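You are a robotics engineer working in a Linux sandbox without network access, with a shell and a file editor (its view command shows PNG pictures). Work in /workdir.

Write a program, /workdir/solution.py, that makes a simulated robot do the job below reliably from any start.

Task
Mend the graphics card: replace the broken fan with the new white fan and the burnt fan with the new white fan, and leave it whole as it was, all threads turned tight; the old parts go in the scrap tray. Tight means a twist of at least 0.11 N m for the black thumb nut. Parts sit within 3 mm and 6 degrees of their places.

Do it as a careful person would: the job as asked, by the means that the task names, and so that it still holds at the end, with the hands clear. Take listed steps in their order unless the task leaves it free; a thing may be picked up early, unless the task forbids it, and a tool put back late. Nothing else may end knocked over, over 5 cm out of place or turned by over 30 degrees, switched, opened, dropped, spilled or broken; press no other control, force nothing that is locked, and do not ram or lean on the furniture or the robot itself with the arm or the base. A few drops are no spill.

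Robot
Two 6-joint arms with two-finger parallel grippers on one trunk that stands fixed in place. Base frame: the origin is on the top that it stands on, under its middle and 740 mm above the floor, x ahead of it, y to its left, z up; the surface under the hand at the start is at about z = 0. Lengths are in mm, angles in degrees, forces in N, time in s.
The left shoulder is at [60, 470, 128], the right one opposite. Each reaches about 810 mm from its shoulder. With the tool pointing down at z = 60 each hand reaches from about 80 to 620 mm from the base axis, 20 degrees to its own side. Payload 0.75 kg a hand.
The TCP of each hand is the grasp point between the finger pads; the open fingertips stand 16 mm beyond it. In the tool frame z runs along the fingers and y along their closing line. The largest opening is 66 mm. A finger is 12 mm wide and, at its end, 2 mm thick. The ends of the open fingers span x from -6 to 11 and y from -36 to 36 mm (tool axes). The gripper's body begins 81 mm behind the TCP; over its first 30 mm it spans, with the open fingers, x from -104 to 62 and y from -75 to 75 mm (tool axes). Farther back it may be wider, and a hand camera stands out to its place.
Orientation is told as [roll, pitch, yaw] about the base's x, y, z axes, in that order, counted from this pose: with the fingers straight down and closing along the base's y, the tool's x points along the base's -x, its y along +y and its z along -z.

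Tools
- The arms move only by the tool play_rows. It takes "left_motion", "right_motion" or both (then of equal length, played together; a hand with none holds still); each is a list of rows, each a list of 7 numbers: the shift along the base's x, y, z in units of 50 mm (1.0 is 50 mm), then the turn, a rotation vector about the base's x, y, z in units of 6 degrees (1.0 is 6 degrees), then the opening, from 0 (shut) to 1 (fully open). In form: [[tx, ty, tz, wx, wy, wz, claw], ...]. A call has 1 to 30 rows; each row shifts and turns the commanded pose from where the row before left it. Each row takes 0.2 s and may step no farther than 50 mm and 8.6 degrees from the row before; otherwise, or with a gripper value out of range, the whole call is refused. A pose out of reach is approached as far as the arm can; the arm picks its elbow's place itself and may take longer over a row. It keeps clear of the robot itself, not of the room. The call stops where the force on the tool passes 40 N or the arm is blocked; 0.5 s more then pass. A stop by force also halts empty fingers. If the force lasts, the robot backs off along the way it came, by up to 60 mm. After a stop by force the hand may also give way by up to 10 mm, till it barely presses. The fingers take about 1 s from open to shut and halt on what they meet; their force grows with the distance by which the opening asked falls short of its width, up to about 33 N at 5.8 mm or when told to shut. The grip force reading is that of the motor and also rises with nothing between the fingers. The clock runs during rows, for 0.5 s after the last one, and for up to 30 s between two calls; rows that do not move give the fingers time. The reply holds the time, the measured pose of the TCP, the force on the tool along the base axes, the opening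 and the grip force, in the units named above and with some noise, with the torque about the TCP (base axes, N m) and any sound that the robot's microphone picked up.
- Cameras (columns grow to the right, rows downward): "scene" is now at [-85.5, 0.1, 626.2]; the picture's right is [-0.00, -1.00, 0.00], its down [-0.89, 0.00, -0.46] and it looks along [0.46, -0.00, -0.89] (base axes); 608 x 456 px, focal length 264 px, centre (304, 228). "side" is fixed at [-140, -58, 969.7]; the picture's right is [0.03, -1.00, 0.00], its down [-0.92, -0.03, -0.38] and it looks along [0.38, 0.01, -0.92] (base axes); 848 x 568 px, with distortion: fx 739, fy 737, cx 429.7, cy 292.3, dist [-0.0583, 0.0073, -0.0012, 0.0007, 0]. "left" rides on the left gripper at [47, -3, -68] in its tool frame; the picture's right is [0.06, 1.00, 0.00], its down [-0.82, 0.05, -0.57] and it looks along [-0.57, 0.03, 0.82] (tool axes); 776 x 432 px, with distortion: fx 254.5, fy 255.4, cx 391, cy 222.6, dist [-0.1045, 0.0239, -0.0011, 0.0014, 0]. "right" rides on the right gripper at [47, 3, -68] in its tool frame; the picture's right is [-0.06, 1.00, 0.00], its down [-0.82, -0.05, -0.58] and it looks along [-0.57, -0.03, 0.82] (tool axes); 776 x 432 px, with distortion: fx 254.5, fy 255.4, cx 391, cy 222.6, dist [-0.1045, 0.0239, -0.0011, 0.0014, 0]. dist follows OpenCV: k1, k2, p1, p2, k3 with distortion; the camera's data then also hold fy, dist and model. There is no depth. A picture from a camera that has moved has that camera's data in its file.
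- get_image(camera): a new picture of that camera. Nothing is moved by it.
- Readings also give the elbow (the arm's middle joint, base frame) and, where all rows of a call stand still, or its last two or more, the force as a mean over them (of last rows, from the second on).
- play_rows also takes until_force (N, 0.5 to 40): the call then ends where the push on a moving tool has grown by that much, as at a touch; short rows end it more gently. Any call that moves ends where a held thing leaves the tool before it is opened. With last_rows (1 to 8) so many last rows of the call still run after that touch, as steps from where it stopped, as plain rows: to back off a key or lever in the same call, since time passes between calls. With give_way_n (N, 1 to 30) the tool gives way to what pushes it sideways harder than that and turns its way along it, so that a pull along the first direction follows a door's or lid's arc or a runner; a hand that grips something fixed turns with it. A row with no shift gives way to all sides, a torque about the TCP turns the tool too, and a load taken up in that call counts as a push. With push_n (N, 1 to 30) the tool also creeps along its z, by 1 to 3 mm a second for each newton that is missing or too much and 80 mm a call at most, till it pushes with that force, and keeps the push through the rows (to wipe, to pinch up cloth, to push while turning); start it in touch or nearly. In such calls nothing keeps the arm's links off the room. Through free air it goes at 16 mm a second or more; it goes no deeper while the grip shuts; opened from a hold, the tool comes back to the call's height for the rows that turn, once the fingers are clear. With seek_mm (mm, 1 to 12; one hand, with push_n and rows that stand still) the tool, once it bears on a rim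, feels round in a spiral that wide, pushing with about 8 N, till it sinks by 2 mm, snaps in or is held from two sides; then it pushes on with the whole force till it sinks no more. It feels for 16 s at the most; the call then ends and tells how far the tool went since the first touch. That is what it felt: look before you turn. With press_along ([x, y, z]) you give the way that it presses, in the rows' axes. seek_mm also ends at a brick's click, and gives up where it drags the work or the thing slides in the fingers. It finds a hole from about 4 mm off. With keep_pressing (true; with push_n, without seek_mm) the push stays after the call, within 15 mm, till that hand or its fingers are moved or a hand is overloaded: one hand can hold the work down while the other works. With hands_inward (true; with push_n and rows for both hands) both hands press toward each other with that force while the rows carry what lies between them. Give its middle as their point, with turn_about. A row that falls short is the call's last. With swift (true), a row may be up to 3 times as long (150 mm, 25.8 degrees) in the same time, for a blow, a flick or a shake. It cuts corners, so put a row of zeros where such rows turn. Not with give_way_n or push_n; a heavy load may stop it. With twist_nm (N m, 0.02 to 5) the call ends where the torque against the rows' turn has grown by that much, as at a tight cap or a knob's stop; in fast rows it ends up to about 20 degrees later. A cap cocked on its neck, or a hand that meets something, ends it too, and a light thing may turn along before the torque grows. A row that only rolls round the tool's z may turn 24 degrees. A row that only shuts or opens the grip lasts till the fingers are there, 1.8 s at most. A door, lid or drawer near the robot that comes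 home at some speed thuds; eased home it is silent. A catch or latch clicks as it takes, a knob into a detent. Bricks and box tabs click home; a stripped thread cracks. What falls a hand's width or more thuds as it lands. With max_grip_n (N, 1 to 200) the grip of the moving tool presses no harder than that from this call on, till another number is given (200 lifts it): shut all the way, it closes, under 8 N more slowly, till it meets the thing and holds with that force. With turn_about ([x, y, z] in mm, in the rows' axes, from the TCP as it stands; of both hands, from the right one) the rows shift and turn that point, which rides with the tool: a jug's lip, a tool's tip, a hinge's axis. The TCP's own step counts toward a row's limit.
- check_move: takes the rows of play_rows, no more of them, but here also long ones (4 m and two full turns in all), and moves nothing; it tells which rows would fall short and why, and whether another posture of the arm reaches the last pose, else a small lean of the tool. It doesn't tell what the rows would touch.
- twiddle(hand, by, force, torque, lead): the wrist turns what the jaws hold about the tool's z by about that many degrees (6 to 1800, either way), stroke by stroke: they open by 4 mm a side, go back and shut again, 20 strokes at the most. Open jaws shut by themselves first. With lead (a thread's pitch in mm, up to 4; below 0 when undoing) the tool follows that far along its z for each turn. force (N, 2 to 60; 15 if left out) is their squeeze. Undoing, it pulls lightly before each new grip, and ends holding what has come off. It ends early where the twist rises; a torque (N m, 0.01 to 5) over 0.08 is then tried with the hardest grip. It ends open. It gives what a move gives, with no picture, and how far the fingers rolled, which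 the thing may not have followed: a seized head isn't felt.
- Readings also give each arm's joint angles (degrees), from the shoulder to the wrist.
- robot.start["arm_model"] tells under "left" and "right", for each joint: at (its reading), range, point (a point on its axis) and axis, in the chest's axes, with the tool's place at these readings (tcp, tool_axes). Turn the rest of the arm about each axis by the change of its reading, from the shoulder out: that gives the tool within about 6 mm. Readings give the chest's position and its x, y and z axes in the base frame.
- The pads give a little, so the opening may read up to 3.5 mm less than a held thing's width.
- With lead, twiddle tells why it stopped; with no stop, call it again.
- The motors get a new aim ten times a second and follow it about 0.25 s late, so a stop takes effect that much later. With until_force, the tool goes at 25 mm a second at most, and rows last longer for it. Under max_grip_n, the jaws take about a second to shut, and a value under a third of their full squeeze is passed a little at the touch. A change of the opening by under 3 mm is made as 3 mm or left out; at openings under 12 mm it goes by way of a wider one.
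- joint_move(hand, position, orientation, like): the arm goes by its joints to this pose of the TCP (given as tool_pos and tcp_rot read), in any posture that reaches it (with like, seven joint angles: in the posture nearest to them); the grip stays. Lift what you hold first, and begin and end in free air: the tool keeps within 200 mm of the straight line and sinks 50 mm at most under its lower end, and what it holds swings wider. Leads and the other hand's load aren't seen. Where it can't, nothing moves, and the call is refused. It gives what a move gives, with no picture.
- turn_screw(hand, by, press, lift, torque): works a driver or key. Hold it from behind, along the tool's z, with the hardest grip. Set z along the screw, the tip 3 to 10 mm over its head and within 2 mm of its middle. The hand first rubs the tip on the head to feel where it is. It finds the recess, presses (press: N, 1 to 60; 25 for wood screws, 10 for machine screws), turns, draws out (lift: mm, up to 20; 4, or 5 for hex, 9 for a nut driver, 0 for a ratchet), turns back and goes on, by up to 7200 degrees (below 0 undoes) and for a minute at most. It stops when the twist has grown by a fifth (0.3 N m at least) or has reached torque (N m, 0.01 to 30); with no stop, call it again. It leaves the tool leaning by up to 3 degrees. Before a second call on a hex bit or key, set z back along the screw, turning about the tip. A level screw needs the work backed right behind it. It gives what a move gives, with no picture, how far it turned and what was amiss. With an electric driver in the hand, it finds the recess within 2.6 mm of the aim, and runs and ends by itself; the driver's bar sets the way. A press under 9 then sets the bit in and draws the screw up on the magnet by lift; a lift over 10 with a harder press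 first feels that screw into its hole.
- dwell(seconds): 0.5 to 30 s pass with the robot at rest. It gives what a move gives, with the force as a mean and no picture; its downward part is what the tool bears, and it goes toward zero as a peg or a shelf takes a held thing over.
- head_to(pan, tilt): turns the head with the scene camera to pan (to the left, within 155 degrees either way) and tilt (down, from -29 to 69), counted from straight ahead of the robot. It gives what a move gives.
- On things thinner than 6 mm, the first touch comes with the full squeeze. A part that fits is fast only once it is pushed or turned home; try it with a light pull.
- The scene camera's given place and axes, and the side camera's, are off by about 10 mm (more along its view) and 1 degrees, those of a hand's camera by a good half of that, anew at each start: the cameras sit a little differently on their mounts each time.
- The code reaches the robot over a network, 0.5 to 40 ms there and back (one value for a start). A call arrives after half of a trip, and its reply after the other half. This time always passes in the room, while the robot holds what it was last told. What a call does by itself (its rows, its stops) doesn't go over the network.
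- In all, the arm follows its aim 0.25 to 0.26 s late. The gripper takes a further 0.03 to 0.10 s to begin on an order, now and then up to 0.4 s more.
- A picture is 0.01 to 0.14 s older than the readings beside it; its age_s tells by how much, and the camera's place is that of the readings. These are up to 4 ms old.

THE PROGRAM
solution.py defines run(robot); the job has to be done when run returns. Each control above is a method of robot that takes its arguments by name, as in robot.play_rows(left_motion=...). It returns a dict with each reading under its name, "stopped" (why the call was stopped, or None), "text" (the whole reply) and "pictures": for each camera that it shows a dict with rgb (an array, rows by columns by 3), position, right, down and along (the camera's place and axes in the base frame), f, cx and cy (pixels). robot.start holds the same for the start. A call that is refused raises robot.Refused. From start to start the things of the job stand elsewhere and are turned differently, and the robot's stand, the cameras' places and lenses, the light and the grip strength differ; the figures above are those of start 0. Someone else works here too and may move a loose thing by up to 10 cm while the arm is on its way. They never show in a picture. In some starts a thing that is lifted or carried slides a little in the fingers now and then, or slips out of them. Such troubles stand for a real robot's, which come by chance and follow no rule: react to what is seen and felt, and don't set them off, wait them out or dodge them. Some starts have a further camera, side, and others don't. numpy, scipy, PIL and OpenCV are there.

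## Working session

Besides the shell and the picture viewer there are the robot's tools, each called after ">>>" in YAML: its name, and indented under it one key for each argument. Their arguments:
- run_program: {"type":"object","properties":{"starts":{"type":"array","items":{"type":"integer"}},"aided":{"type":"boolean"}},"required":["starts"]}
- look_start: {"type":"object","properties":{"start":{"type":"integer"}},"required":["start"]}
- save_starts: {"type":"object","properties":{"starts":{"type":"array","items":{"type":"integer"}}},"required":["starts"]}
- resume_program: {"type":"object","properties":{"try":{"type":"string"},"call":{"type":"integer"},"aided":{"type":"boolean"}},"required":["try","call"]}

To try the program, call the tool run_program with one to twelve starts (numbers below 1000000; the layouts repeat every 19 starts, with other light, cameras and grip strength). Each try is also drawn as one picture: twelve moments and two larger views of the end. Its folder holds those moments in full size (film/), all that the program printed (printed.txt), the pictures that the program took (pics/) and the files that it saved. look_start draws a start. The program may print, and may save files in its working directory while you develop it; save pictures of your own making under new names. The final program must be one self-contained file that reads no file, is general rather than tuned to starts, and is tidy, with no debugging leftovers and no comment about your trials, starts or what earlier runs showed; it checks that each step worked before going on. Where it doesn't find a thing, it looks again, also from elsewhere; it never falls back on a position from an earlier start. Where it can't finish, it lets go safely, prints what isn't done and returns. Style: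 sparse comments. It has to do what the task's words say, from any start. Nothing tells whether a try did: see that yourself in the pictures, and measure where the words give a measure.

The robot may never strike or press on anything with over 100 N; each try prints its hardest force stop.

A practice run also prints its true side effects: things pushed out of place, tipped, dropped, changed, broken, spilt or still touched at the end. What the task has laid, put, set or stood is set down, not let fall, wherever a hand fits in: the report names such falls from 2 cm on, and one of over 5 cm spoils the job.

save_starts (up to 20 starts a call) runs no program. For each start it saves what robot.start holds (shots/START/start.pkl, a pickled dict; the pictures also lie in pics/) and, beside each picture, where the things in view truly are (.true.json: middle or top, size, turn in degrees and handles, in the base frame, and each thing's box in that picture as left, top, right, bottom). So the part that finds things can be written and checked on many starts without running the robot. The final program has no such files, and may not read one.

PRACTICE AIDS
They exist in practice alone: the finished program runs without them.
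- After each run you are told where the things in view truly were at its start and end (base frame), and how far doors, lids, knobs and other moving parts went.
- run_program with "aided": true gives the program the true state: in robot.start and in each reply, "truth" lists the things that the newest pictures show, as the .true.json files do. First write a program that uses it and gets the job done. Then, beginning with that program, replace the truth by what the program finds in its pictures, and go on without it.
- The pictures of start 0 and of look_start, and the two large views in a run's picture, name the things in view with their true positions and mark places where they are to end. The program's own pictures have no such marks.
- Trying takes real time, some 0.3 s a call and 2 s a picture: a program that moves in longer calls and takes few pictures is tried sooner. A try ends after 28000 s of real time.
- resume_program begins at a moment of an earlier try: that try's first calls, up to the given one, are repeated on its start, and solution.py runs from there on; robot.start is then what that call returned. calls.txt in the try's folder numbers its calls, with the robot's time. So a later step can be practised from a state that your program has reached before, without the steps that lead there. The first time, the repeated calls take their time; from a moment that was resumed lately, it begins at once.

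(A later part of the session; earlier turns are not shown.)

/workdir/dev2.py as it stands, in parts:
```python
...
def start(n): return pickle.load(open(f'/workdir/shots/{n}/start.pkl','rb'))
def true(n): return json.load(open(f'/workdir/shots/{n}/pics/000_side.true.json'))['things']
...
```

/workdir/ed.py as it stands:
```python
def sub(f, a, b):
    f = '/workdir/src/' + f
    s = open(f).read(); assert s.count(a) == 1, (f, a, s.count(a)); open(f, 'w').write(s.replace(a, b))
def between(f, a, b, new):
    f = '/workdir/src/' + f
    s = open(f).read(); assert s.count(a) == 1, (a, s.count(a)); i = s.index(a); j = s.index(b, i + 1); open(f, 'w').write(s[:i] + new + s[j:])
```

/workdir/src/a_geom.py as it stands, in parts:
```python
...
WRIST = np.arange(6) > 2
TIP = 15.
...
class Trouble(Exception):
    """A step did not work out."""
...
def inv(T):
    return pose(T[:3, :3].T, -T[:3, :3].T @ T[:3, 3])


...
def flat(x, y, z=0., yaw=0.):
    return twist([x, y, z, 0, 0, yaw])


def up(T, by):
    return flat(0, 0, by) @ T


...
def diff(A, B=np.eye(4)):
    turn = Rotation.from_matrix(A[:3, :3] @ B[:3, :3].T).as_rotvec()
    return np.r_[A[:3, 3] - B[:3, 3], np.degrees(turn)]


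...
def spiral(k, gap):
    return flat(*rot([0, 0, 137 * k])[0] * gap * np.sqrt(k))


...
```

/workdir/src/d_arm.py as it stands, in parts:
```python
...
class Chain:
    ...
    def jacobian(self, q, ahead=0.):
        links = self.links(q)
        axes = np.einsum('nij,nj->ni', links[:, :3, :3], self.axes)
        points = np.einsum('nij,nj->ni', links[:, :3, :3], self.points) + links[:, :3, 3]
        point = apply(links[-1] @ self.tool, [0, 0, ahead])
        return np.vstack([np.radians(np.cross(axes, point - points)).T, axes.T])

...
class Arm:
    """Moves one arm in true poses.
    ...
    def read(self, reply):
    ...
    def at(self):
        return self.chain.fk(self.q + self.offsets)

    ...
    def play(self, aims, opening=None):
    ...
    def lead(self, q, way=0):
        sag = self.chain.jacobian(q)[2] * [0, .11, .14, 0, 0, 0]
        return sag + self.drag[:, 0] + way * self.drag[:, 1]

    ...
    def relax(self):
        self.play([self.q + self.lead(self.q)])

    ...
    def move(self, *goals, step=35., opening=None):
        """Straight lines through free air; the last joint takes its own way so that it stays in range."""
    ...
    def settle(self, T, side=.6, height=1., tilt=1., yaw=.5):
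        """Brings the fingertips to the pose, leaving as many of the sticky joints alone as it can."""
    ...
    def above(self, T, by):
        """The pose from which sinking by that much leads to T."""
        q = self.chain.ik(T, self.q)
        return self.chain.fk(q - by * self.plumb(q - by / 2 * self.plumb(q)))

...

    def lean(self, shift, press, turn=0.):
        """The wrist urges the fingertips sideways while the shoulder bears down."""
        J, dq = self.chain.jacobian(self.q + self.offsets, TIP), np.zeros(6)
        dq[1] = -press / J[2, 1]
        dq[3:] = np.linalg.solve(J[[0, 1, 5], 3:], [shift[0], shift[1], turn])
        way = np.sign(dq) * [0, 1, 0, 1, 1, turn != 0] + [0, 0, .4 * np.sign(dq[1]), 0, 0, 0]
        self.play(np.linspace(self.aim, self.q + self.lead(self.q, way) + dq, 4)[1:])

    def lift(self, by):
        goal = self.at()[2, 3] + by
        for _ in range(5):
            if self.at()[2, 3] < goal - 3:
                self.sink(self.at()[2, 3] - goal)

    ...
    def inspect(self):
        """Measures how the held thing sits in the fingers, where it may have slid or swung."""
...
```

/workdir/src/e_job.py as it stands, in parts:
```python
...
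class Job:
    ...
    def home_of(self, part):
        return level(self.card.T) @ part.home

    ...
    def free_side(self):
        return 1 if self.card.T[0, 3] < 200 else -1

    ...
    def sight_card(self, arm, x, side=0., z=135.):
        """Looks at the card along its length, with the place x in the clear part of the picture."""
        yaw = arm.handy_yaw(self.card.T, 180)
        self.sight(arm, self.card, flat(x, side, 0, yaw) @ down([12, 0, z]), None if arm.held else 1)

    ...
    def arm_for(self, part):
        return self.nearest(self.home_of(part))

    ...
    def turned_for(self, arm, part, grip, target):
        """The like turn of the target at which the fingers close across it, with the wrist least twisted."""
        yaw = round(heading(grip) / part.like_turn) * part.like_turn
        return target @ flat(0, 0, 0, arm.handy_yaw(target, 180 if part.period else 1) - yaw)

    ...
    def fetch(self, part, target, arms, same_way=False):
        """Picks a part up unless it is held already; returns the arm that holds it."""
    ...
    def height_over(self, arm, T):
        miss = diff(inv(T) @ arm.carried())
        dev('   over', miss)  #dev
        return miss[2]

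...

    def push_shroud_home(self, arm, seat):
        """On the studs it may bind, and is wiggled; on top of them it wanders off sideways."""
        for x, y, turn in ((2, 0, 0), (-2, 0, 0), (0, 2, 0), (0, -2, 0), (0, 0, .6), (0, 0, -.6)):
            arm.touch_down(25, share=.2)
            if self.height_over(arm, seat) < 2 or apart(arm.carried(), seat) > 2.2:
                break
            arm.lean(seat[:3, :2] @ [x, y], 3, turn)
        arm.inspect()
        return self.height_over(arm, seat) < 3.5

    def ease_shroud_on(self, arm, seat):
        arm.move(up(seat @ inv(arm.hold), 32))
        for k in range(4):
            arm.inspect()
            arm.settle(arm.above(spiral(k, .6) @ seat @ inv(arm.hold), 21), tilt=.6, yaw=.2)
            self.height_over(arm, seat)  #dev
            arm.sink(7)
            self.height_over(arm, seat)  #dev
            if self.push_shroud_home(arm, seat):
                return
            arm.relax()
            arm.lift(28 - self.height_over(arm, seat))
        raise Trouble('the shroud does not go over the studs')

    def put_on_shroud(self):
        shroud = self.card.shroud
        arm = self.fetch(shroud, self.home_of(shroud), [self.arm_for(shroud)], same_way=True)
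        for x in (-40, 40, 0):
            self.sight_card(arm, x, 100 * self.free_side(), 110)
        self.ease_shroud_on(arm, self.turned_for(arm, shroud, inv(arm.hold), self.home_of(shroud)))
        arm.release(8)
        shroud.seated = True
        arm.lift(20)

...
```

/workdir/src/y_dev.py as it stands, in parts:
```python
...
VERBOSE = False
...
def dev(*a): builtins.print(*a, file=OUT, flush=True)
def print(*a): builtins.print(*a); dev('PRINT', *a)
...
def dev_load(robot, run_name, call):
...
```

```bash
cd /workdir && cat src/b_vision.py; cat build.py dev2.py lg.py show.py ed.py; ls; ls runs | tail -30
```

```text
# ---------------------------------------------------------------- pictures

def sample(image, uv, border=cv2.BORDER_REPLICATE):
    uv = np.clip(uv, -1e4, 1e4).astype(np.float32)
    return cv2.remap(image, uv[..., 0], uv[..., 1], cv2.INTER_LINEAR, borderMode=border)


def ramp(x, low, high):
    return np.clip((x - low) / (high - low), 0, 1)


def redness(rgb):
    r, g, b = np.moveaxis(rgb, -1, 0)
    return ramp((r - g - 1.5 * abs(g - b)) / (r + g + b + 30), .02, .12)


def blueness(rgb):
    return (rgb[..., 2] - rgb[..., 0]) / (rgb.sum(-1) + 30)


def brightness(rgb):
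    return np.log(rgb.max(-1) + 15)


def dotness(rgb, step):
    """Small bright spots with dark all round: the screws in a fan's corners."""
    light = cv2.GaussianBlur(np.log(rgb.mean(-1) + 15), (0, 0), .5 / step)
    a = np.arange(-np.ceil(4 / step), np.ceil(4 / step) + 1) * step
    circle = abs(np.hypot(*np.meshgrid(a, a)) - 3.3) < step / 2
    return ramp(light - cv2.dilate(light, circle.astype(np.uint8)), 0, .25)


class View:
    def __init__(self, picture):
        self.rgb = np.asarray(picture['rgb'], np.float32)
        self.f = np.array([picture['f'], picture.get('fy', picture['f'])], float)
        self.c = np.array([picture['cx'], picture['cy']], float)
        self.dist = np.array(picture.get('dist', np.zeros(5)), float)
        axes = np.array([picture['right'], picture['down'], picture['along']]).T
        self.T = pose(Rotation.from_matrix(axes).as_matrix(), picture['position'])
        self.free = np.ones(self.rgb.shape[:2], np.float32)

    def project(self, P):
        z = np.maximum(P[..., 2], 1e-3)
        x, y = P[..., 0] / z, P[..., 1] / z
        k1, k2, p1, p2, k3 = self.dist
        r2 = np.minimum(x * x + y * y, 9)
        d = 1 + r2 * (k1 + r2 * (k2 + r2 * k3))
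        return self.c + self.f * np.stack([x * d + 2 * p1 * x * y + p2 * (r2 + 2 * x * x),
                                           y * d + p1 * (r2 + 2 * y * y) + 2 * p2 * x * y], -1)

    def read(self, X, x, y, z):
        """Colours at points of the frame X, and whether they are in sight."""
        P = apply(X, np.stack(np.broadcast_arrays(x, y, z), -1))
        uv = self.project(P)
        return sample(self.rgb, uv), (sample(self.free, uv, cv2.BORDER_CONSTANT) > .99) & (P[..., 2] > 10)

    def hide(self, outline):
        mask = np.zeros(self.free.shape, np.uint8)
        cv2.fillPoly(mask, [np.round(np.clip(outline, -3000, 3000)).astype(np.int32)], 1)
        self.free[cv2.dilate(mask, np.ones((7, 7), np.uint8)) > 0] = 0

    def normals(self, X, E):
        P = apply(X, E[:, :3])
        uv = self.project(P)
        along = self.project(P + .2 * E[:, 3:6] @ X[:3, :3].T) - uv
        along /= np.linalg.norm(along, axis=1)[:, None] + 1e-9
        across = along[:, ::-1] * [1, -1]
        outward = self.project(P + .2 * E[:, 6:9] @ X[:3, :3].T) - uv
        return uv, across * np.where((across * outward).sum(1) < 0, -1, 1)[:, None], along


# Edge points are rows of place, direction and outward normal.

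def line(a, b, normal, step=3.):
    a, b = np.array(a, float), np.array(b, float)
    length = np.linalg.norm(b - a)
    n = max(1, round(length / step))
    places = a + (np.arange(n)[:, None] + .5) / n * (b - a)
    return np.hstack([places, np.tile((b - a) / length, (n, 1)), np.tile(normal, (n, 1))])


def ring(centre, radius, sign=1, n=36):
    a = np.arange(n) * 2 * np.pi / n
    out = np.c_[np.cos(a), np.sin(a), 0 * a]
    return np.hstack([centre + radius * out, np.cross([0, 0, 1], out), sign * out])


def moved(T, E):
    return np.hstack([apply(T, E[:, :3]), E[:, 3:6] @ T[:3, :3].T, E[:, 6:] @ T[:3, :3].T])


def facing(X, E):
    return ((inv(X)[:3, 3] - E[:, :3]) * E[:, 6:]).sum(1)


def silhouette(X, half_x, half_y, top, corner):
    """Outline of a box: its top edges, and its bottom edges on the sides that face the camera."""
    x, y = half_x - corner, half_y - corner
    E = np.vstack([line([-x, s * half_y, top], [x, s * half_y, top], [0, s, 0]) for s in (-1, 1)]
                  + [line([s * half_x, -y, top], [s * half_x, y, top], [s, 0, 0]) for s in (-1, 1)])
    E[facing(X, E) > 0, 2] = 0
    return E


def steepest(channel, uv, across, along, reach):
    """Offset and slope of the steepest fall of the channel along each normal."""
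    d = np.arange(-reach - 1.5, reach + 1.51, .5)
    profile = sum(sample(channel, uv[:, None] + d[:, None] * across[:, None] + k * along[:, None]) for k in (-1, 0, 1))
    slope = -ndimage.gaussian_filter1d(profile, 1.5, axis=1, order=1, mode='nearest') * 2 / 3
    score = slope * np.exp(-.5 * (d / (reach + 1)) ** 2)
    score[:, 1:-1] *= (slope[:, 1:-1] >= slope[:, 2:]) & (slope[:, 1:-1] >= slope[:, :-2])
    k, i = np.arange(len(uv)), score[:, 2:-2].argmax(1) + 2
    a, b, c = slope[k, i - 1], slope[k, i], slope[k, i + 1]
    return d[i] + .25 * np.clip((a - c) / np.minimum(a - 2 * b + c, -1e-6), -1, 1), b * (score[k, i] > 0)


def fit(view, place, edges, P, reaches, x):
    """Fits the model's pose in the camera, place(x), to the picture from x on; the prior is 0 with covariance P.

    Returns x, its covariance, the number of edge points found and their share of those in sight.
    """
    prior = np.linalg.inv(P)
    for reach in reaches:
        X = place(x)
        parts, in_sight = [], 0
        for channel, E in edges(view, X):
            uv, across, along = view.normals(X, E)
            seen = view.read(X, *E[None, :, :3].transpose(2, 0, 1))[1][0]
            d, slope = steepest(channel, uv, across, along, reach)
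            parts.append(np.hstack([E[:, :3], uv + across * d[:, None], across])[seen & (slope > 2.5)])
            in_sight += seen.sum()
        points, found, across = np.hsplit(np.vstack(parts), [3, 5])
        if len(points) < 8:
            return x, P, 0, 0.

        def residual(x):
            return ((view.project(apply(place(x), points)) - found) * across).sum(1)

        r = residual(x)
        J = np.array([(residual(x + d) - r) * 100 for d in np.eye(len(x)) * .01]).T
        dx = np.zeros(len(x))
        for scale in np.geomspace(max(reach / 2, .6), max(reach / 8, .5), 6):
            w = (1 + ((r + J @ dx) / scale) ** 2) ** -1.5 / max(.8, reach / 3) ** 2
            H = J.T @ (w[:, None] * J) + prior
            dx = -np.linalg.solve(H, J.T @ (w * r) + prior @ x)
        x = x + dx
    good = int((abs(residual(x)) < 1).sum())
    return x, np.linalg.inv(H), good, good / in_sight


def match(view, X, pattern, span, turns, step):
    """Slides and turns a pattern in the frame X; returns its best places as (score, pose in that frame)."""
    top, radius, evidence, template = pattern
    k, n = int(np.ceil(radius / step)), int(span / step)
    grid = np.arange(-n - k, n + k + 1) * step
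    rgb, seen = view.read(X, grid[:, None], grid, top)
    seen = seen.astype(np.float32)
    shown = evidence(rgb, step).astype(np.float32) * seen
    x, y = np.meshgrid(grid[n:-n], grid[n:-n], indexing='ij')
    scores = []
    for turn in np.radians(turns):
        weights = template(x * np.cos(turn) + y * np.sin(turn), y * np.cos(turn) - x * np.sin(turn))
        score = 0
        for sign in (1, -1):
            mask = (weights * sign > 0).astype(np.float32)
            if mask.any():
                total, share = (cv2.matchTemplate(m, mask / mask.sum(), cv2.TM_CCORR) for m in (shown, seen))
                score = score + np.where(share > .25, sign * total / np.maximum(share, .25), -9) - .15 * (1 - share)
        scores.append(score)
    best, turn = np.max(scores, 0), np.asarray(turns)[np.argmax(scores, 0)]
    peaks = np.argwhere((best == ndimage.maximum_filter(best, k | 1)) & (best > 0))
    found = [(best[i, j], flat((i - n) * step, (j - n) * step, 0, turn[i, j])) for i, j in peaks]
    return sorted(found, key=lambda item: -item[0])


import sys, glob
mode = sys.argv[1] if len(sys.argv) > 1 else 'dev'
s = ''.join(open(f).read() for f in sorted(glob.glob('/workdir/src/[a-x]_*.py')))
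if mode == 'final': s = ''.join(l for l in s.splitlines(True) if not l.rstrip().endswith('#dev'))
else:
    s += open('/workdir/src/y_dev.py').read()
    if mode != 'dev': s += open(mode).read()
open('/workdir/solution.py', 'w').write(s); compile(s, 's', 'exec')
import pickle, json, glob, time
for f in sorted(glob.glob('/workdir/src/[a-x]_*.py')): exec(compile(open(f).read(), f, 'exec'))
np.set_printoptions(precision=2,suppress=True,linewidth=200)
def start(n): return pickle.load(open(f'/workdir/shots/{n}/start.pkl','rb'))
def true(n): return json.load(open(f'/workdir/shots/{n}/pics/000_side.true.json'))['things']
def draw(v, X, E, scale=2, col=(0,255,0), im=None):
    if im is None: im = cv2.resize(v.rgb[...,::-1].astype(np.uint8), None, fx=scale, fy=scale, interpolation=cv2.INTER_CUBIC)
    for p in (v.project(apply(X, E[:,:3]))+.5)*scale-.5:
        if abs(p).max()<5000: cv2.circle(im, tuple(int(round(x*16)) for x in p), 14, col, -1, cv2.LINE_AA, 4)
    return im

def log(run):
    d = sorted(glob.glob('/workdir/runs/%s*' % run))[-1]
    L = pickle.load(open(d + '/log.pkl', 'rb'))
    for e in L: e['pic']['rgb'] = cv2.imdecode(e['pic']['rgb'], 1)
    return L
def tile(ims, cols, name='a', w=None):
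    w = w or 1552 // cols
    ims = [cv2.resize(i, (w, int(ims[0].shape[0] * w / ims[0].shape[1])), interpolation=cv2.INTER_AREA if i.shape[1] > w else cv2.INTER_CUBIC) for i in ims]
    while len(ims) % cols: ims.append(ims[0] * 0)
    cv2.imwrite('/workdir/v/%s.png' % name, np.vstack([np.hstack(ims[i:i + cols]) for i in range(0, len(ims), cols)]))
def gam(im, g=.5): return (255 * (im / 255.) ** g).astype(np.uint8)
def label(im, t):
    im = im.copy(); cv2.putText(im, str(t), (5, 22), 0, .7, (0, 255, 0), 2); return im
import sys, re, glob
run, a, b = sys.argv[1], sys.argv[2], int(sys.argv[3])
skip = sys.argv[4].split(',') if len(sys.argv) > 4 else []
L = open(glob.glob('/workdir/runs/%s/dev.txt' % run)[0]).read().split('\n')
a, k = (a.split('@') + ['0'])[:2]
i = [i for i, l in enumerate(L) if a in l][int(k)]
for l in [l for l in L[i:] if not any(l.strip().startswith(s) for s in skip)][:b]:
    print(re.sub(r' +', ' ', l).replace('[ ', '[').replace(' ]', ']').replace('graphics card', 'card')[:200])
import sys
exec(open('/workdir/dev2.py').read())
L = log(sys.argv[1]); idx = eval(sys.argv[2]); cols = int(sys.argv[3]) if len(sys.argv) > 3 else 3
tile([label(cv2.resize(L[i]['pic']['rgb'][..., ::-1], (776, 432)), i) for i in idx], cols)
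def sub(f, a, b):
    f = '/workdir/src/' + f
    s = open(f).read(); assert s.count(a) == 1, (f, a, s.count(a)); open(f, 'w').write(s.replace(a, b))
def between(f, a, b, new):
    f = '/workdir/src/' + f
    s = open(f).read(); assert s.count(a) == 1, (a, s.count(a)); i = s.index(a); j = s.index(b, i + 1); open(f, 'w').write(s[:i] + new + s[j:])
base.py
build.py
cams10.pkl
core.py
dev.py
dev2.py
ed.py
exp.py
fing.pkl
fing1.py
fing2.py
fing3.pkl
fing3.py
kin.py
lg.py
nuts.pkl
ortho.py
pics
runs
sheet.py
shots
show.py
slides.py
solution.py
src
src_030
start0
t1.py
t2.py
t3.py
t4.py
t5.py
t6.py
v
vis.py
026_start0
027_start0
027_start21
028_start1
028_start16
028_start4
028_start7
029_start7
030_start10
030_start12
030_start18
030_start2
030_start3
030_start5
030_start6
030_start8
031_start12
032_start8
033_start8
034_start8
035_start8
036_start10
036_start12
036_start2
037_start11
037_start13
037_start14
037_start15
037_start17
037_start9
```

```bash
cd /workdir && for r in 037_start11 037_start14 037_start9 037_start15; do echo == $r; python3 lg.py $r 'STEP put_on_shroud' 70 look,plan,call | awk '/STEP put_on_nut/{exit} {print}' | head -60; done; cat exp.py | head -50
```

```text
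== 037_start11
STEP put_on_shroud t 468.2
 settle 2 [0.68 0.03 -1.08 -0.18 0. 0.3]
 settle 8 [-0.23 -0.44 -0.37 -0.33 0.25 -0.06]
 inspect shroud [0] 133 0.99 [0.02 0.02 -0.01 -0.33 -0.1 -0.17]
 settle 4 [0.25 0.13 -0.55 0.25 -0.53 0.13]
 over [-0.14 0.25 20.39 1.48 -1.12 0.12]
 over [0.79 1.42 17.6 1.68 -1.22 0.03]
 over [2.15 2.31 13.4 1.69 -1.22 -0.15]
 inspect shroud [0] 134 0.98 [-0.04 -0. 0.09 -0.07 1.14 0.01]
 over [2.06 2.32 13.38 1.77 -0.08 -0.15]
 over [2.08 2.23 13.28 1.77 -0.08 -0.25]
 inspect shroud [0] 134 0.98 [0.04 -0.02 -0.07 -0.05 0.05 -0.02]
 settle 3 [-0.18 -0.25 0.06 -0.05 -0.5 0.02]
 over [0.79 -0.45 20.98 1.51 -1.42 0.01]
 over [1.74 1.01 17.39 1.61 -1.42 -0.07]
 over [2.2 1.51 13.67 1.62 -1.22 -0.07]
 inspect shroud [0] 136 0.98 [-0.04 0.01 0.09 -0.01 1.22 0.03]
 over [2.1 1.52 13.65 1.64 -0. -0.09]
 over [1.87 1.16 13.65 1.55 -0. -0.29]
 inspect shroud [0] 138 0.99 [0.01 -0.01 -0.03 0. -0.01 -0.02]
 settle 3 [0.12 -0.43 0.01 0.06 -0.03 0.05]
 over [-0.4 0.12 20.92 1.04 -1.4 0.05]
 over [-0.74 -0.39 15.49 0.76 -0.99 -0.25]
 over [1.13 0.63 11.51 0.86 -1.09 -0.43]
 over [1.26 0.39 7.48 0.49 -0.69 -0.84]
 over [1.22 0.49 7.37 0.5 -0.59 -0.94]
 over [1.21 0.51 7.47 0.6 -0.59 -1.04]
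 over [1.23 0.41 7.37 0.6 -0.59 -1.04]
 over [1.23 0.41 7.37 0.6 -0.59 -1.04]
 inspect shroud [0] 139 1.0 [-0.05 0.01 0.09 0.05 3.95 0.]
 over [0.85 0.44 7.52 0.61 3.36 -1.26]
 over [0.95 0.45 7.52 0.61 3.36 -1.26]
 inspect shroud [0] 137 0.99 [0. -0. -0.01 0.03 0.03 -0.01]
 settle 6 [-0.45 0.33 -0.82 0.04 -0.03 0.15]
 over [0.47 0.31 20.09 1.07 -1.4 0.15]
 over [0.46 0.23 16.58 0.99 -1.3 -0.25]
 over [1.33 0.62 15.79 1. -1.4 -0.54]
 over [2.71 0.05 13.32 1.21 -1.61 -1.1]
 inspect shroud [0] 137 0.99 [0.01 0.01 0.03 0.14 1.59 -0.03]
 over [2.52 0.04 13.38 1.08 -0.01 -1.08]
 over [2.42 -0.53 13.18 0.89 -0.01 -1.1]
PRINT put_on_shroud: the shroud does not go over the studs
STEP put_on_shroud t 556.4
 inspect shroud [0] 137 0.99 [-0.02 -0.01 -0.02 -0.08 -0.04 0.02]
 settle 5 [0.34 -0.11 -0.79 0.04 0.02 -0.03]
 over [0.09 0.38 20.12 1.03 -1.41 -0.03]
 over [0.17 -0.02 15.18 0.85 -1.11 -0.44]
 over [1.53 1.34 9.58 0.96 -1.11 -0.61]
 over [1.39 1.4 8.26 0.87 -1. -0.62]
 over [1.15 1.03 7.22 0.89 -0.61 -0.93]
 over [1.44 1. 7.2 0.99 -0.52 -1.02]
 over [1.42 0.65 7.22 0.79 -0.61 -0.94]
 over [1.42 0.65 7.22 0.79 -0.61 -0.94]
 inspect shroud [0] 137 1.0 [-0.04 -0. 0.11 -0.08 3.93 -0.05]
 over [1.08 1.01 7.25 1.02 3.31 -1.06]
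 over [1.08 1.01 7.25 1.02 3.31 -1.06]
 inspect shroud [0] 134 0.98 [-0.01 -0.01 -0.01 -0.02 -0.03 0.]
 settle 4 [-0.27 -0.53 0.54 -0.6 -0.22 0.12]
 over [1.12 -0.49 21.4 1.41 -1.98 0.12]
 over [2.55 0.76 18.72 1.51 -2.18 0.16]
== 037_start14
STEP put_on_shroud t 457.7
 settle 3 [-0.01 -0.87 1.76 0.48 0.32 -0.]
 settle 2 [-0.28 -0.35 0.59 0.42 0.6 0.1]
 inspect shroud [0] 122 0.98 [0.03 -0.05 0.21 0.69 -0.09 0.15]
 settle 5 [0.18 -0.48 -0.76 0.32 0.17 -0.19]
 over [0.41 0.09 20.15 0.69 1.98 -0.19]
 over [-1.58 0.97 19.52 0.89 2.41 0.06]
 over [-3.21 2.01 12.84 0.91 2.38 1.01]
 inspect shroud [0] 123 1.0 [0. 0.03 0.06 0.05 2.34 0.02]
 over [-2.89 2. 12.89 0.99 0.04 0.99]
 over [-2.9 2.01 12.89 0.99 0.07 1.29]
 inspect shroud [0] 124 1.0 [-0.08 0.03 -0.02 0.07 0.03 0.02]
 settle 5 [0.06 0.51 -0.2 0.2 0.15 0.08]
 over [-0.28 -0.31 20.71 0.69 1.87 0.07]
 over [-2.11 0.34 19.48 0.89 2.27 0.12]
 over [-4.37 2.1 15.74 1.19 2.59 0.23]
 inspect shroud [0] 124 1.0 [-0.02 -0.02 0.04 -0.04 0.94 -0.02]
 over [-4.27 2.11 15.74 1.15 1.65 0.26]
 over [-4.3 2.03 15.64 1.15 1.67 0.56]
 inspect shroud [0] 124 1.0 [0.02 0.03 0.01 0.05 0.06 0.02]
 settle 5 [-0.22 0.19 0.92 -0.22 -0.24 0.02]
 over [-1.11 0.13 21.85 0.99 1.37 0.03]
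 over [-0.29 0.2 14.63 0.63 0.66 0.15]
 over [-1.56 0.85 12.74 0.63 0.86 0.12]
 over [-1.99 1.19 12.72 0.73 0.87 0.21]
 inspect shroud [0] 124 1.0 [0.01 -0.04 -0.01 -0.14 0.74 -0.01]
 over [-1.88 1.21 12.77 0.6 0.13 0.24]
 over [-1.85 1.21 12.67 0.6 0.03 0.35]
 inspect shroud [0] 124 1.0 [-0.04 -0. -0. 0.03 -0.09 -0.]
 settle 5 [0.28 0.19 -1.13 0.24 0.19 -0.17]
 over [0.73 0.79 19.78 0.68 1.92 -0.18]
 over [1.52 0.49 14.75 0.41 1.65 0.32]
 over [0.65 0.54 0.68 -0.53 0.82 0.26]
 inspect shroud [0] 124 1.0 [0.07 -0.03 -0.05 -0.15 0.67 0.07]
 over [0.82 0.55 0.75 -0.68 0.14 0.21]
== 037_start9
STEP put_on_shroud t 488.8
 settle 1 [0.83 -0.05 1.41 0.06 0.09 0.21]
 settle 0 [-0.44 -0.26 0.49 -0.13 0.11 0.1]
 inspect shroud [0] 123 0.99 [0.06 -0.08 -0.09 0.35 -0.1 0.04]
 settle 6 [0.28 0.16 -0.49 -0.25 -0.43 0.11]
 over [-0.18 0.35 20.46 1.26 1.44 0.12]
 over [-0.49 0.58 15.68 1.16 1.24 0.12]
 over [-0.51 0.01 0.54 0.36 0.05 0.32]
 inspect shroud [0] 122 0.98 [0.17 -0.06 -0.17 -0.14 -0.16 0.03]
 over [-0.37 0.05 0.69 0.21 0.21 0.3]
== 037_start15
STEP put_on_shroud t 639.2
 settle 2 [-0.55 0.07 -0.69 -0.36 -0.41 -0.03]
 settle 5 [0.07 0.19 -0.73 -0.87 -0.41 0.39]
 inspect shroud [0] 124 0.96 [0.42 -0.02 -0.04 0.1 -0.04 0.15]
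 settle 8 [-0.06 0.24 -0.82 0.27 -0.08 -0.14]
 over [-0.22 0.03 20.07 0.25 -1.55 -0.14]
 over [0.61 -0.11 15.09 0.16 -1.56 -0.22]
 over [2.28 0.13 1.58 0.16 -1.06 -0.19]
 inspect shroud [0] 129 1.0 [0.04 0.02 -0.04 0.21 0.89 -0.05]
 over [2.14 0.11 1.68 -0.05 -0.17 -0.14]

def main(robot):
    job = Job(robot)
    arm = job.arms[0]
    job.wake(arm)
    def check(T):
        rows, C = [], arm.command
        for G in (up(T, 150), T):
            rows.append((diff(G, C) / [50, 50, 50, 6, 6, 6]).tolist() + [.9]); C = G
        return robot.check_move(left_motion=rows)
    for b in (100, 60, 30, 0):
      for z in (21, 130):
        out = []
        for rel in (0, -45, 45):
            for r in range(70, 230, 15):
                p = rot([0, 0, b]) @ [r, 0, z]
                T = down(p, arm.bearing(flat(*p)) + rel)
                R = check(T)
                if 'every row is in reach' in R or 'every row is in reach' in R['text']: break
            else: r = 999
            x, y, _ = apply(inv(T), [0, 0, 0])
            out.append((rel, r, round(float(np.hypot(max(0, abs(x + 21) - 83), max(0, abs(y) - 75))))))
        print('pole bearing', b, 'z', z, out)
```

```bash
cd /workdir && python3 -c "
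import json
t=json.load(open('shots/0/pics/000_side.true.json'))
for x in t['things']: print({k:v for k,v in x.items() if k!='box'})
"
```

```text
{'name': 'clamped graphics card', 'centre': [241.0, -37.0, 36.0], 'size': [290.0, 120.0, 72.0], 'yaw': -85.0, 'tilt': 0, 'foot_top_z': [0.0, 72.0]}
{'name': 'white fan', 'centre': [219.0, 310.0, 10.0], 'size': [50.0, 50.0, 12.0], 'yaw': -85.0, 'tilt': 0, 'foot_top_z': [4.0, 16.0]}
{'name': 'white fan', 'centre': [241.0, -37.0, 54.0], 'size': [50.0, 50.0, 12.0], 'yaw': -85.0, 'tilt': 0, 'foot_top_z': [48.0, 60.0]}
{'name': 'white fan', 'centre': [239.0, 243.0, 10.0], 'size': [50.0, 50.0, 12.0], 'yaw': -173.0, 'tilt': 0, 'foot_top_z': [4.0, 16.0]}
{'name': 'red shroud', 'centre': [241.0, -37.0, 59.0], 'size': [216.0, 58.0, 9.0], 'yaw': -85.0, 'tilt': 0, 'foot_top_z': [54.0, 63.0]}
{'name': 'black thumb nut', 'centre': [232.0, 62.0, 72.0], 'size': [18.0, 18.0, 18.0], 'yaw': -85.0, 'tilt': 0, 'foot_top_z': [63.0, 81.0]}
{'name': 'black thumb nut', 'centre': [250.0, -135.0, 72.0], 'size': [18.0, 18.0, 18.0], 'yaw': -85.0, 'tilt': 0, 'foot_top_z': [63.0, 81.0]}
{'name': 'broken fan', 'centre': [236.0, 21.0, 54.0], 'size': [50.0, 50.0, 12.0], 'yaw': -85.0, 'tilt': 0, 'foot_top_z': [48.0, 60.0]}
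{'name': 'burnt fan', 'centre': [246.0, -95.0, 54.0], 'size': [50.0, 50.0, 12.0], 'yaw': -85.0, 'tilt': 0, 'foot_top_z': [48.0, 60.0]}
{'name': 'vga scrap', 'top': [248.0, -337.0, 4.0], 'size': [158.0, 98.0], 'yaw': -79.0}
{'name': 'graphics card leaflet', 'centre': [475.0, -76.0, 133.0], 'size': [420.0, 193.0, 265.0], 'yaw': -89.0, 'tilt': 0, 'foot_top_z': [0.0, 265.0]}
{'name': 'scrap tray', 'centre': [248.0, -337.0, 14.0], 'size': [170.0, 110.0, 28.0], 'yaw': -79.0, 'tilt': 0, 'foot_top_z': [0.0, 28.0]}
{'name': 'spares tray', 'centre': [223.0, 268.0, 6.0], 'size': [170.0, 100.0, 12.0], 'yaw': -85.0, 'tilt': 0, 'foot_top_z': [0.0, 12.0]}
```

```bash
cd /workdir && grep -A1 'STEP put_on_shroud' runs/037_start1[14]/dev.txt | head; cat > exp.py <<'EOF'

def main(robot):
    global VERBOSE
    job, name, args = dev_load(robot, RUN, CALL)
    nudge = Arm.nudge
    def spy(self, dq, rows=2, shake=False):
        q0, a0 = self.q, self.aim
        way = nudge(self, dq, rows, shake)
        dev('      N', 'dq', dq, 'got', self.q - q0, 'pre', a0 - q0 - self.lead(q0), 'post', self.aim - self.q - self.lead(self.q), 'fr', self.drag[:3, 1])
        return way
    Arm.nudge = spy
    job.put_on_shroud()
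RUN, CALL = '037_start14', 0
EOF
python3 lg.py 037_start14 'STEP put_on_shroud' 16
```

```text
runs/037_start11/dev.txt:STEP put_on_shroud t 468.2
runs/037_start11/dev.txt-   call 348
--
runs/037_start11/dev.txt:STEP put_on_shroud t 556.4
runs/037_start11/dev.txt-   call 431
--
runs/037_start14/dev.txt:STEP put_on_shroud t 457.7
runs/037_start14/dev.txt-   call 350
STEP put_on_shroud t 457.7
 call 350
 plan [(0, 'right', 180, 0), (18, 'right', 0, 0)]
 look #57 right shroud [(0.92, [-2.0, -2.0, 0.0, 0.0])] [(149, 1.0, 0.1)] off [-0.4 -0.2 -0.1 4.5 1. 0.7] T [67. -200.6 0.4 -89.6 0.1]
 plan [(0, 'right', 180, 0), (68, 'right', 0, 0)]
 look #58 right shroud [(0.91, [2.0, 0.0, 0.0, 0.0])] [(140, 0.99, 0.1)] off [-0.3 -0.2 -0.2 4.5 1.2 0.6] T [67.2 -201.7 0.5 -89.5 0.1]
 settle 3 [-0.01 -0.87 1.76 0.48 0.32 -0.]
 settle 2 [-0.28 -0.35 0.59 0.42 0.6 0.1]
 look #59 right card [(0.9, [-11.0, -22.0, 0.0, 2.0])] [(39, 0.97, 0.2)] off [-0.3 -0.3 -0.2 4.3 1.3 0.6] T [157.6 -7. 0. -76.2 0.]
 look #60 right card [(0.84, [0.0, 0.0, 0.0, 0.0])] [(39, 0.97, 0.2)] off [-0.1 -0.3 -0.2 4.2 1.4 0.8] T [156.6 -6.6 0. -76.3 0.]
 look #61 right card [(0.88, [-1.0, -1.0, -0.0, 0.0])] [(58, 0.94, 0.2)] off [-0.1 -0.3 -0. 4.4 1.2 0.8] T [156. -5.9 0. -76.5 0.]
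 look #62 right card [(0.81, [1.0, 0.0, -0.0, 0.0])] [(55, 0.93, 0.1)] off [-0.2 -0.4 -0. 4.4 1.1 0.9] T [156. -5.9 0. -76.5 0.]
 inspect shroud [0] 122 0.98 [0.03 -0.05 0.21 0.69 -0.09 0.15]
 settle 5 [0.18 -0.48 -0.76 0.32 0.17 -0.19]
 over [0.41 0.09 20.15 0.69 1.98 -0.19]
 over [-1.58 0.97 19.52 0.89 2.41 0.06]
```

```bash
cd /workdir && sed -i "s/RUN, CALL = .*/RUN, CALL = '037_start14', 350/" exp.py && python3 build.py exp.py
```

```text
(no output)
```

>>> resume_program:
  try: "037_start14"
  call: 350
  aided: true

```text
start 14: the program ran to its end; ended at 507 s after 40 calls; force stops 0; side effects: none; picture: runs/038_start14/film.png
truly, at the start (base frame, mm): clamped graphics card middle [170.0, -12.0, 36.0], turned -78.0 degrees; white fan middle [234.0, 300.0, 10.0], turned -83.0 degrees; white fan middle [170.0, -12.0, 54.0], turned -78.0 degrees; white fan middle [244.0, 217.0, 10.0], turned -83.0 degrees; red shroud middle [170.0, -12.0, 59.0], turned -78.0 degrees; black thumb nut middle [149.0, 85.0, 72.0], turned -78.0 degrees; black thumb nut middle [191.0, -109.0, 72.0], turned -78.0 degrees; broken fan middle [157.0, 44.0, 54.0], turned -78.0 degrees; burnt fan middle [182.0, -69.0, 54.0], turned -78.0 degrees; vga scrap top [220.0, -303.0, 4.0], turned -83.0 degrees; graphics card leaflet middle [432.0, 4.0, 133.0], turned -96.0 degrees; spares tray middle [239.0, 259.0, 6.0], turned -83.0 degrees; scrap tray middle [220.0, -303.0, 14.0], turned -83.0 degrees
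truly, at the end (base frame, mm): clamped graphics card middle [170.0, -12.0, 36.0], turned -78.0 degrees; white fan middle [157.0, 44.0, 54.0], turned -77.0 degrees; white fan middle [170.0, -12.0, 54.0], turned -78.0 degrees; white fan middle [182.0, -69.0, 54.0], turned -77.0 degrees; red shroud middle [170.0, -11.0, 59.0], turned -77.0 degrees; black thumb nut middle [102.0, 169.0, 9.0], turned -12.0 degrees; black thumb nut middle [4.0, -150.0, 9.0], turned 34.0 degrees; broken fan middle [218.0, -269.0, 10.0], turned -83.0 degrees; burnt fan middle [225.0, -342.0, 10.0], turned -83.0 degrees; vga scrap top [220.0, -303.0, 4.0], turned -83.0 degrees; graphics card leaflet middle [432.0, 4.0, 133.0], turned -96.0 degrees; orange staff t-shirt middle [327.0, 647.0, 48.0], its own corners (two of the hem, then the upper outer ends) [[336.0, 553.0, 8.0], [308.0, 657.0, 6.0], [457.0, 567.0, 16.0], [268.0, 578.0, 5.0]], the middle of its top edge [360.0, 758.0, 8.0], 12% lying open; spares tray middle [239.0, 259.0, 6.0], turned -83.0 degrees; scrap tray middle [220.0, -303.0, 14.0], turned -83.0 degrees; wash basket middle [350.0, 655.0, 35.0], turned -90.0 degrees
```

```bash
cd /workdir && python3 lg.py 038_start14 'inspect shroud' 60 look,plan,call
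```

```text
 inspect shroud [0] 123 0.96 [0.51 -0.05 -0.4 -0.28 0.05 0.19]
 N dq [0.53 0. 0. -0.19 -0.3 0.08] got [0.53 -0.01 0.15 0.03 -0.43 0.26] pre [-0.06 -0.47 0.23 -0.25 -0.07 0.31] post [0.28 -0.26 0.04 -0.22 0.13 -0.17] fr [0.27 0.54 0.37]
 N dq [0. 0. 0. -0.22 -0.08 -0.18] got [-0. -0.07 0.09 -0.09 -0.08 -0.07] pre [0.28 -0.26 0.04 -0.1 0.08 -0.1] post [0.14 -0.2 -0.06 -0.13 0. -0.1] fr [0.27 0.54 0.37]
 settle 3 [-0.48 -0.34 -0.58 0.25 0.08 -0.14]
 over [0.15 -0.53 20.3 0.74 1.89 -0.15]
 N dq [0. 0.84 0. -0. -0.22 0.] got [0.03 0.53 -0.04 0.01 -0.29 -0.35] pre [0.14 -0.2 -0.06 -0.08 0. -0.07] post [0.11 0.86 -0.01 -0.04 0.02 0.29] fr [0.27 0.54 0.37]
 over [-0.7 -0.38 16.13 0.65 1.72 0.23]
 N dq [0. 1.01 0. -0. -0.28 0.] got [-0.02 0.39 -0.03 -0.01 -0.14 -0.] pre [0.11 0.86 -0.01 -0.04 0.02 0.29] post [0.13 1.16 0.03 -0.02 -0.21 0.14] fr [0.27 0.54 0.37]
 N dq [0. 1.01 0. -0. -0.3 0.] got [-0.07 0.16 -0.01 0.01 0.05 -0.28] pre [0.13 1.16 0.03 -0.02 -0.21 0.14] post [0.2 1.39 0.05 -0.03 -0.41 0.42] fr [0.27 0.54 0.37]
 over [-0.36 0.25 11.79 0.48 1.33 0.43]
 N dq [0. 1.01 0. -0. -0.3 0.] got [0.02 0.47 -0.15 0.13 -0.13 0.09] pre [0.03 0.77 0.34 -0.11 -0.1 0.09] post [0.01 1.08 0.34 -0.16 -0.23 0.] fr [0.27 0.54 0.37]
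 N dq [0. 1.01 0. -0. -0.32 0.] got [-0.06 0.43 0.12 0.08 -0.29 -0.06] pre [0.01 1.08 0.34 -0.16 -0.23 0.] post [0.07 1.12 0.07 -0.11 -0.09 0.07] fr [0.27 0.54 0.37]
 N dq [0. 1.01 0. -0. -0.34 0.] got [0.01 0.05 0.02 -0. -0.07 0.02] pre [0.07 1.12 0.07 -0.11 -0.09 0.07] post [0.06 1.5 0.05 -0.03 -0.33 0.05] fr [0.27 0.54 0.37]
 over [0.51 0.27 3.92 0.02 0.41 0.33]
 N dq [0. 1.01 0. -0. -0.35 0.] got [-0.06 0.2 -0.07 0.24 0.08 -0.24] pre [0.02 0.62 0.2 0.26 -0.45 -0.05] post [0.08 1.35 0.26 -0.21 -0.49 0.19] fr [0.27 0.54 0.37]
 over [0.26 0.03 0.53 -0.37 0.21 0.43]
 inspect shroud [0] 123 0.96 [0.1 -0.03 -0.25 -0.1 -0.02 0.12]
 over [0.36 0.04 0.78 -0.47 0.23 0.3]
 N dq [-0. -2.41 -0. -0. 0.69 0.] got [0.04 -2.15 -0.01 -0.04 1. 0.07] pre [-0.01 -0.08 0.17 0.04 -0.17 0.19] post [-0.05 -0.8 0.17 0.07 -0.25 0.07] fr [0.27 0.54 0.37]
```

```bash
cd /workdir && cp -r src src_037 && cat > t1.py <<'EOF'
exec(open('ed.py').read())
sub('d_arm.py', '''    def lean(self, shift, press, turn=0.):''', '''    def steer(self, T, shake=0.):
        """The shoulder's aim creeps down, to a light push at most, while the wrist keeps the fingertips over T.

        Returns whether something bears the hand.
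        """
        J, tips = self.chain.jacobian(self.q + self.offsets, TIP), flat(0, 0, TIP)
        miss, way = diff(T @ tips, self.at() @ tips)[[0, 1, 5]], np.zeros(6)
        way[1] = -np.sign(J[2, 1])

        def push():
            return (self.aim - self.q - self.lead(self.q, way))[1] * way[1]

        aim = self.aim + way * (np.clip(push() + .25, 0, .9) - push())
        dq = np.r_[0, 0, 0, np.linalg.solve(J[[0, 1, 5], 3:], miss)]
        sticky = np.sign(dq) * (abs(dq) > [0, 0, 0, .04, .04, .2]) * (not shake)
        aim = np.where(WRIST & ((sticky != 0) | bool(shake)), self.q + dq + self.lead(self.q, sticky), aim)
        self.play(aim + np.outer([shake, -shake, 0] if shake else [0, 0], np.arange(6) == 5))
        if VERBOSE: dev('      steer', miss, round(push(), 2), self.r[self.hand + '_ft_force'])  #dev
        return push() > .65

    def lean(self, shift, press, turn=0.):''')
between('e_job.py', '    def push_shroud_home', '    def put_on_shroud', '''    def push_shroud_home(self, arm, seat):
        """Where it rests on the studs it is wiggled, in a widening spiral."""
        k, borne = 0, False
        for _ in range(30):
            k += borne
            borne = arm.steer(spiral(k, .5) @ seat @ inv(arm.hold), 2. * borne)
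            if self.height_over(arm, seat) < 1.5 + borne or k > 9:
                break
        arm.inspect()
        return self.height_over(arm, seat) < 3.5

    def ease_shroud_on(self, arm, seat):
        arm.move(up(seat @ inv(arm.hold), 27))
        for _ in range(2):
            arm.inspect()
            arm.settle(arm.above(up(seat, 11) @ inv(arm.hold), 6.5), tilt=.6, yaw=.2)
            self.height_over(arm, seat)  #dev
            if self.push_shroud_home(arm, seat):
                return
            arm.relax()
            arm.lift(27 - self.height_over(arm, seat))
        raise Trouble('the shroud does not go over the studs')

''')
EOF
python3 t1.py && cat > exp.py <<'EOF'

def main(robot):
    global VERBOSE
    job, name, args = dev_load(robot, *WHERE[round(robot.start['time_s'])])
    shroud = job.card.shroud
    arm = job.fetch(shroud, job.home_of(shroud), [job.arm_for(shroud)], same_way=True)
    steer = Arm.steer
    def spy(self, *a):
        global VERBOSE
        VERBOSE = True; r = steer(self, *a); VERBOSE = False; return r
    Arm.steer = spy
    for e in ([0, 0, 0, 0], [1.3, 0, 0, 0], [0, -1.3, 0, 0], [0, 0, 0, .8], [-1, 1, 0, -.5]):
        dev('TRIAL', e)
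        for x in (-40, 40, 0)[2 * any(e):]:
            job.sight_card(arm, x, 100 * job.free_side(), 110)
        seat = job.turned_for(arm, shroud, inv(arm.hold), job.home_of(shroud)) @ flat(*e)
        try: job.ease_shroud_on(arm, seat)
        except Trouble as t: dev('FAILED', t)
        arm.relax(); arm.lift(35 - job.height_over(arm, seat))
WHERE = {458: ('037_start14', 350), 468: ('037_start11', 348)}
EOF
python3 build.py exp.py; grep -A1 'STEP put_on_shroud' runs/03[067]_start*/dev.txt | grep -v '^--' | paste - - | awk '{print $1,$4,$NF}'
```

```text
runs/030_start18/dev.txt:STEP 467.6 345
runs/030_start3/dev.txt:STEP 531.9 404
runs/030_start5/dev.txt:STEP 508.9 390
runs/030_start5/dev.txt:STEP 513.5 425
runs/030_start5/dev.txt:STEP 513.5 440
runs/030_start5/dev.txt:STEP 513.5 462
runs/030_start6/dev.txt:STEP 457.8 336
runs/030_start6/dev.txt:STEP 462.5 342
runs/030_start8/dev.txt:STEP 443.3 336
runs/036_start10/dev.txt:STEP 502.2 393
runs/036_start12/dev.txt:STEP 482.1 353
runs/036_start12/dev.txt:STEP 533.1 394
runs/036_start12/dev.txt:STEP 538.2 398
runs/036_start12/dev.txt:STEP 550.0 405
runs/036_start12/dev.txt:STEP 558.1 412
runs/036_start12/dev.txt:STEP 566.3 419
runs/036_start12/dev.txt:STEP 574.4 426
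runs/036_start12/dev.txt:STEP 583.5 434
runs/036_start2/dev.txt:STEP 477.9 356
runs/037_start11/dev.txt:STEP 468.2 348
runs/037_start11/dev.txt:STEP 556.4 431
runs/037_start13/dev.txt:STEP 510.6 378
runs/037_start13/dev.txt:STEP 530.4 392
runs/037_start13/dev.txt:STEP 581.5 432
runs/037_start13/dev.txt:STEP 681.6 518
runs/037_start14/dev.txt:STEP 457.7 350
runs/037_start15/dev.txt:STEP 639.2 497
runs/037_start17/dev.txt:STEP 507.2 373
runs/037_start17/dev.txt:STEP 533.4 393
runs/037_start17/dev.txt:STEP 561.9 425
runs/037_start17/dev.txt:STEP 584.9 455
runs/037_start17/dev.txt:STEP 608.0 485
runs/037_start17/dev.txt:STEP 630.9 515
runs/037_start17/dev.txt:STEP 654.1 545
runs/037_start17/dev.txt:STEP 677.0 575
runs/037_start9/dev.txt:STEP 488.8 358
```

>>> resume_program:
  try: "037_start14"
  call: 350
  aided: true

```text
start 14: the program ran to its end; ended at 592 s after 131 calls; force stops 0; side effects: vga shroud is still touched; picture: runs/039_start14/film.png
truly, at the start (base frame, mm): clamped graphics card middle [170.0, -12.0, 36.0], turned -78.0 degrees; white fan middle [234.0, 300.0, 10.0], turned -83.0 degrees; white fan middle [170.0, -12.0, 54.0], turned -78.0 degrees; white fan middle [244.0, 217.0, 10.0], turned -83.0 degrees; red shroud middle [170.0, -12.0, 59.0], turned -78.0 degrees; black thumb nut middle [149.0, 85.0, 72.0], turned -78.0 degrees; black thumb nut middle [191.0, -109.0, 72.0], turned -78.0 degrees; broken fan middle [157.0, 44.0, 54.0], turned -78.0 degrees; burnt fan middle [182.0, -69.0, 54.0], turned -78.0 degrees; vga scrap top [220.0, -303.0, 4.0], turned -83.0 degrees; graphics card leaflet middle [432.0, 4.0, 133.0], turned -96.0 degrees; spares tray middle [239.0, 259.0, 6.0], turned -83.0 degrees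; scrap tray middle [220.0, -303.0, 14.0], turned -83.0 degrees
truly, at the end (base frame, mm): clamped graphics card middle [170.0, -12.0, 36.0], turned -78.0 degrees; white fan middle [157.0, 44.0, 54.0], turned -78.0 degrees; white fan middle [170.0, -12.0, 54.0], turned -78.0 degrees; white fan middle [182.0, -69.0, 54.0], turned -77.0 degrees; red shroud middle [169.0, -14.0, 91.0], turned -78.0 degrees; black thumb nut middle [102.0, 169.0, 9.0], turned -12.0 degrees; black thumb nut middle [4.0, -150.0, 9.0], turned 34.0 degrees; broken fan middle [218.0, -269.0, 10.0], turned -83.0 degrees; burnt fan middle [225.0, -342.0, 10.0], turned -83.0 degrees; vga scrap top [220.0, -303.0, 4.0], turned -83.0 degrees; graphics card leaflet middle [432.0, 4.0, 133.0], turned -96.0 degrees; orange staff t-shirt middle [327.0, 647.0, 48.0], its own corners (two of the hem, then the upper outer ends) [[336.0, 553.0, 8.0], [308.0, 657.0, 6.0], [457.0, 567.0, 16.0], [268.0, 578.0, 5.0]], the middle of its top edge [360.0, 758.0, 8.0], 12% lying open; spares tray middle [239.0, 259.0, 6.0], turned -83.0 degrees; scrap tray middle [220.0, -303.0, 14.0], turned -83.0 degrees; wash basket middle [350.0, 655.0, 35.0], turned -90.0 degrees
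```

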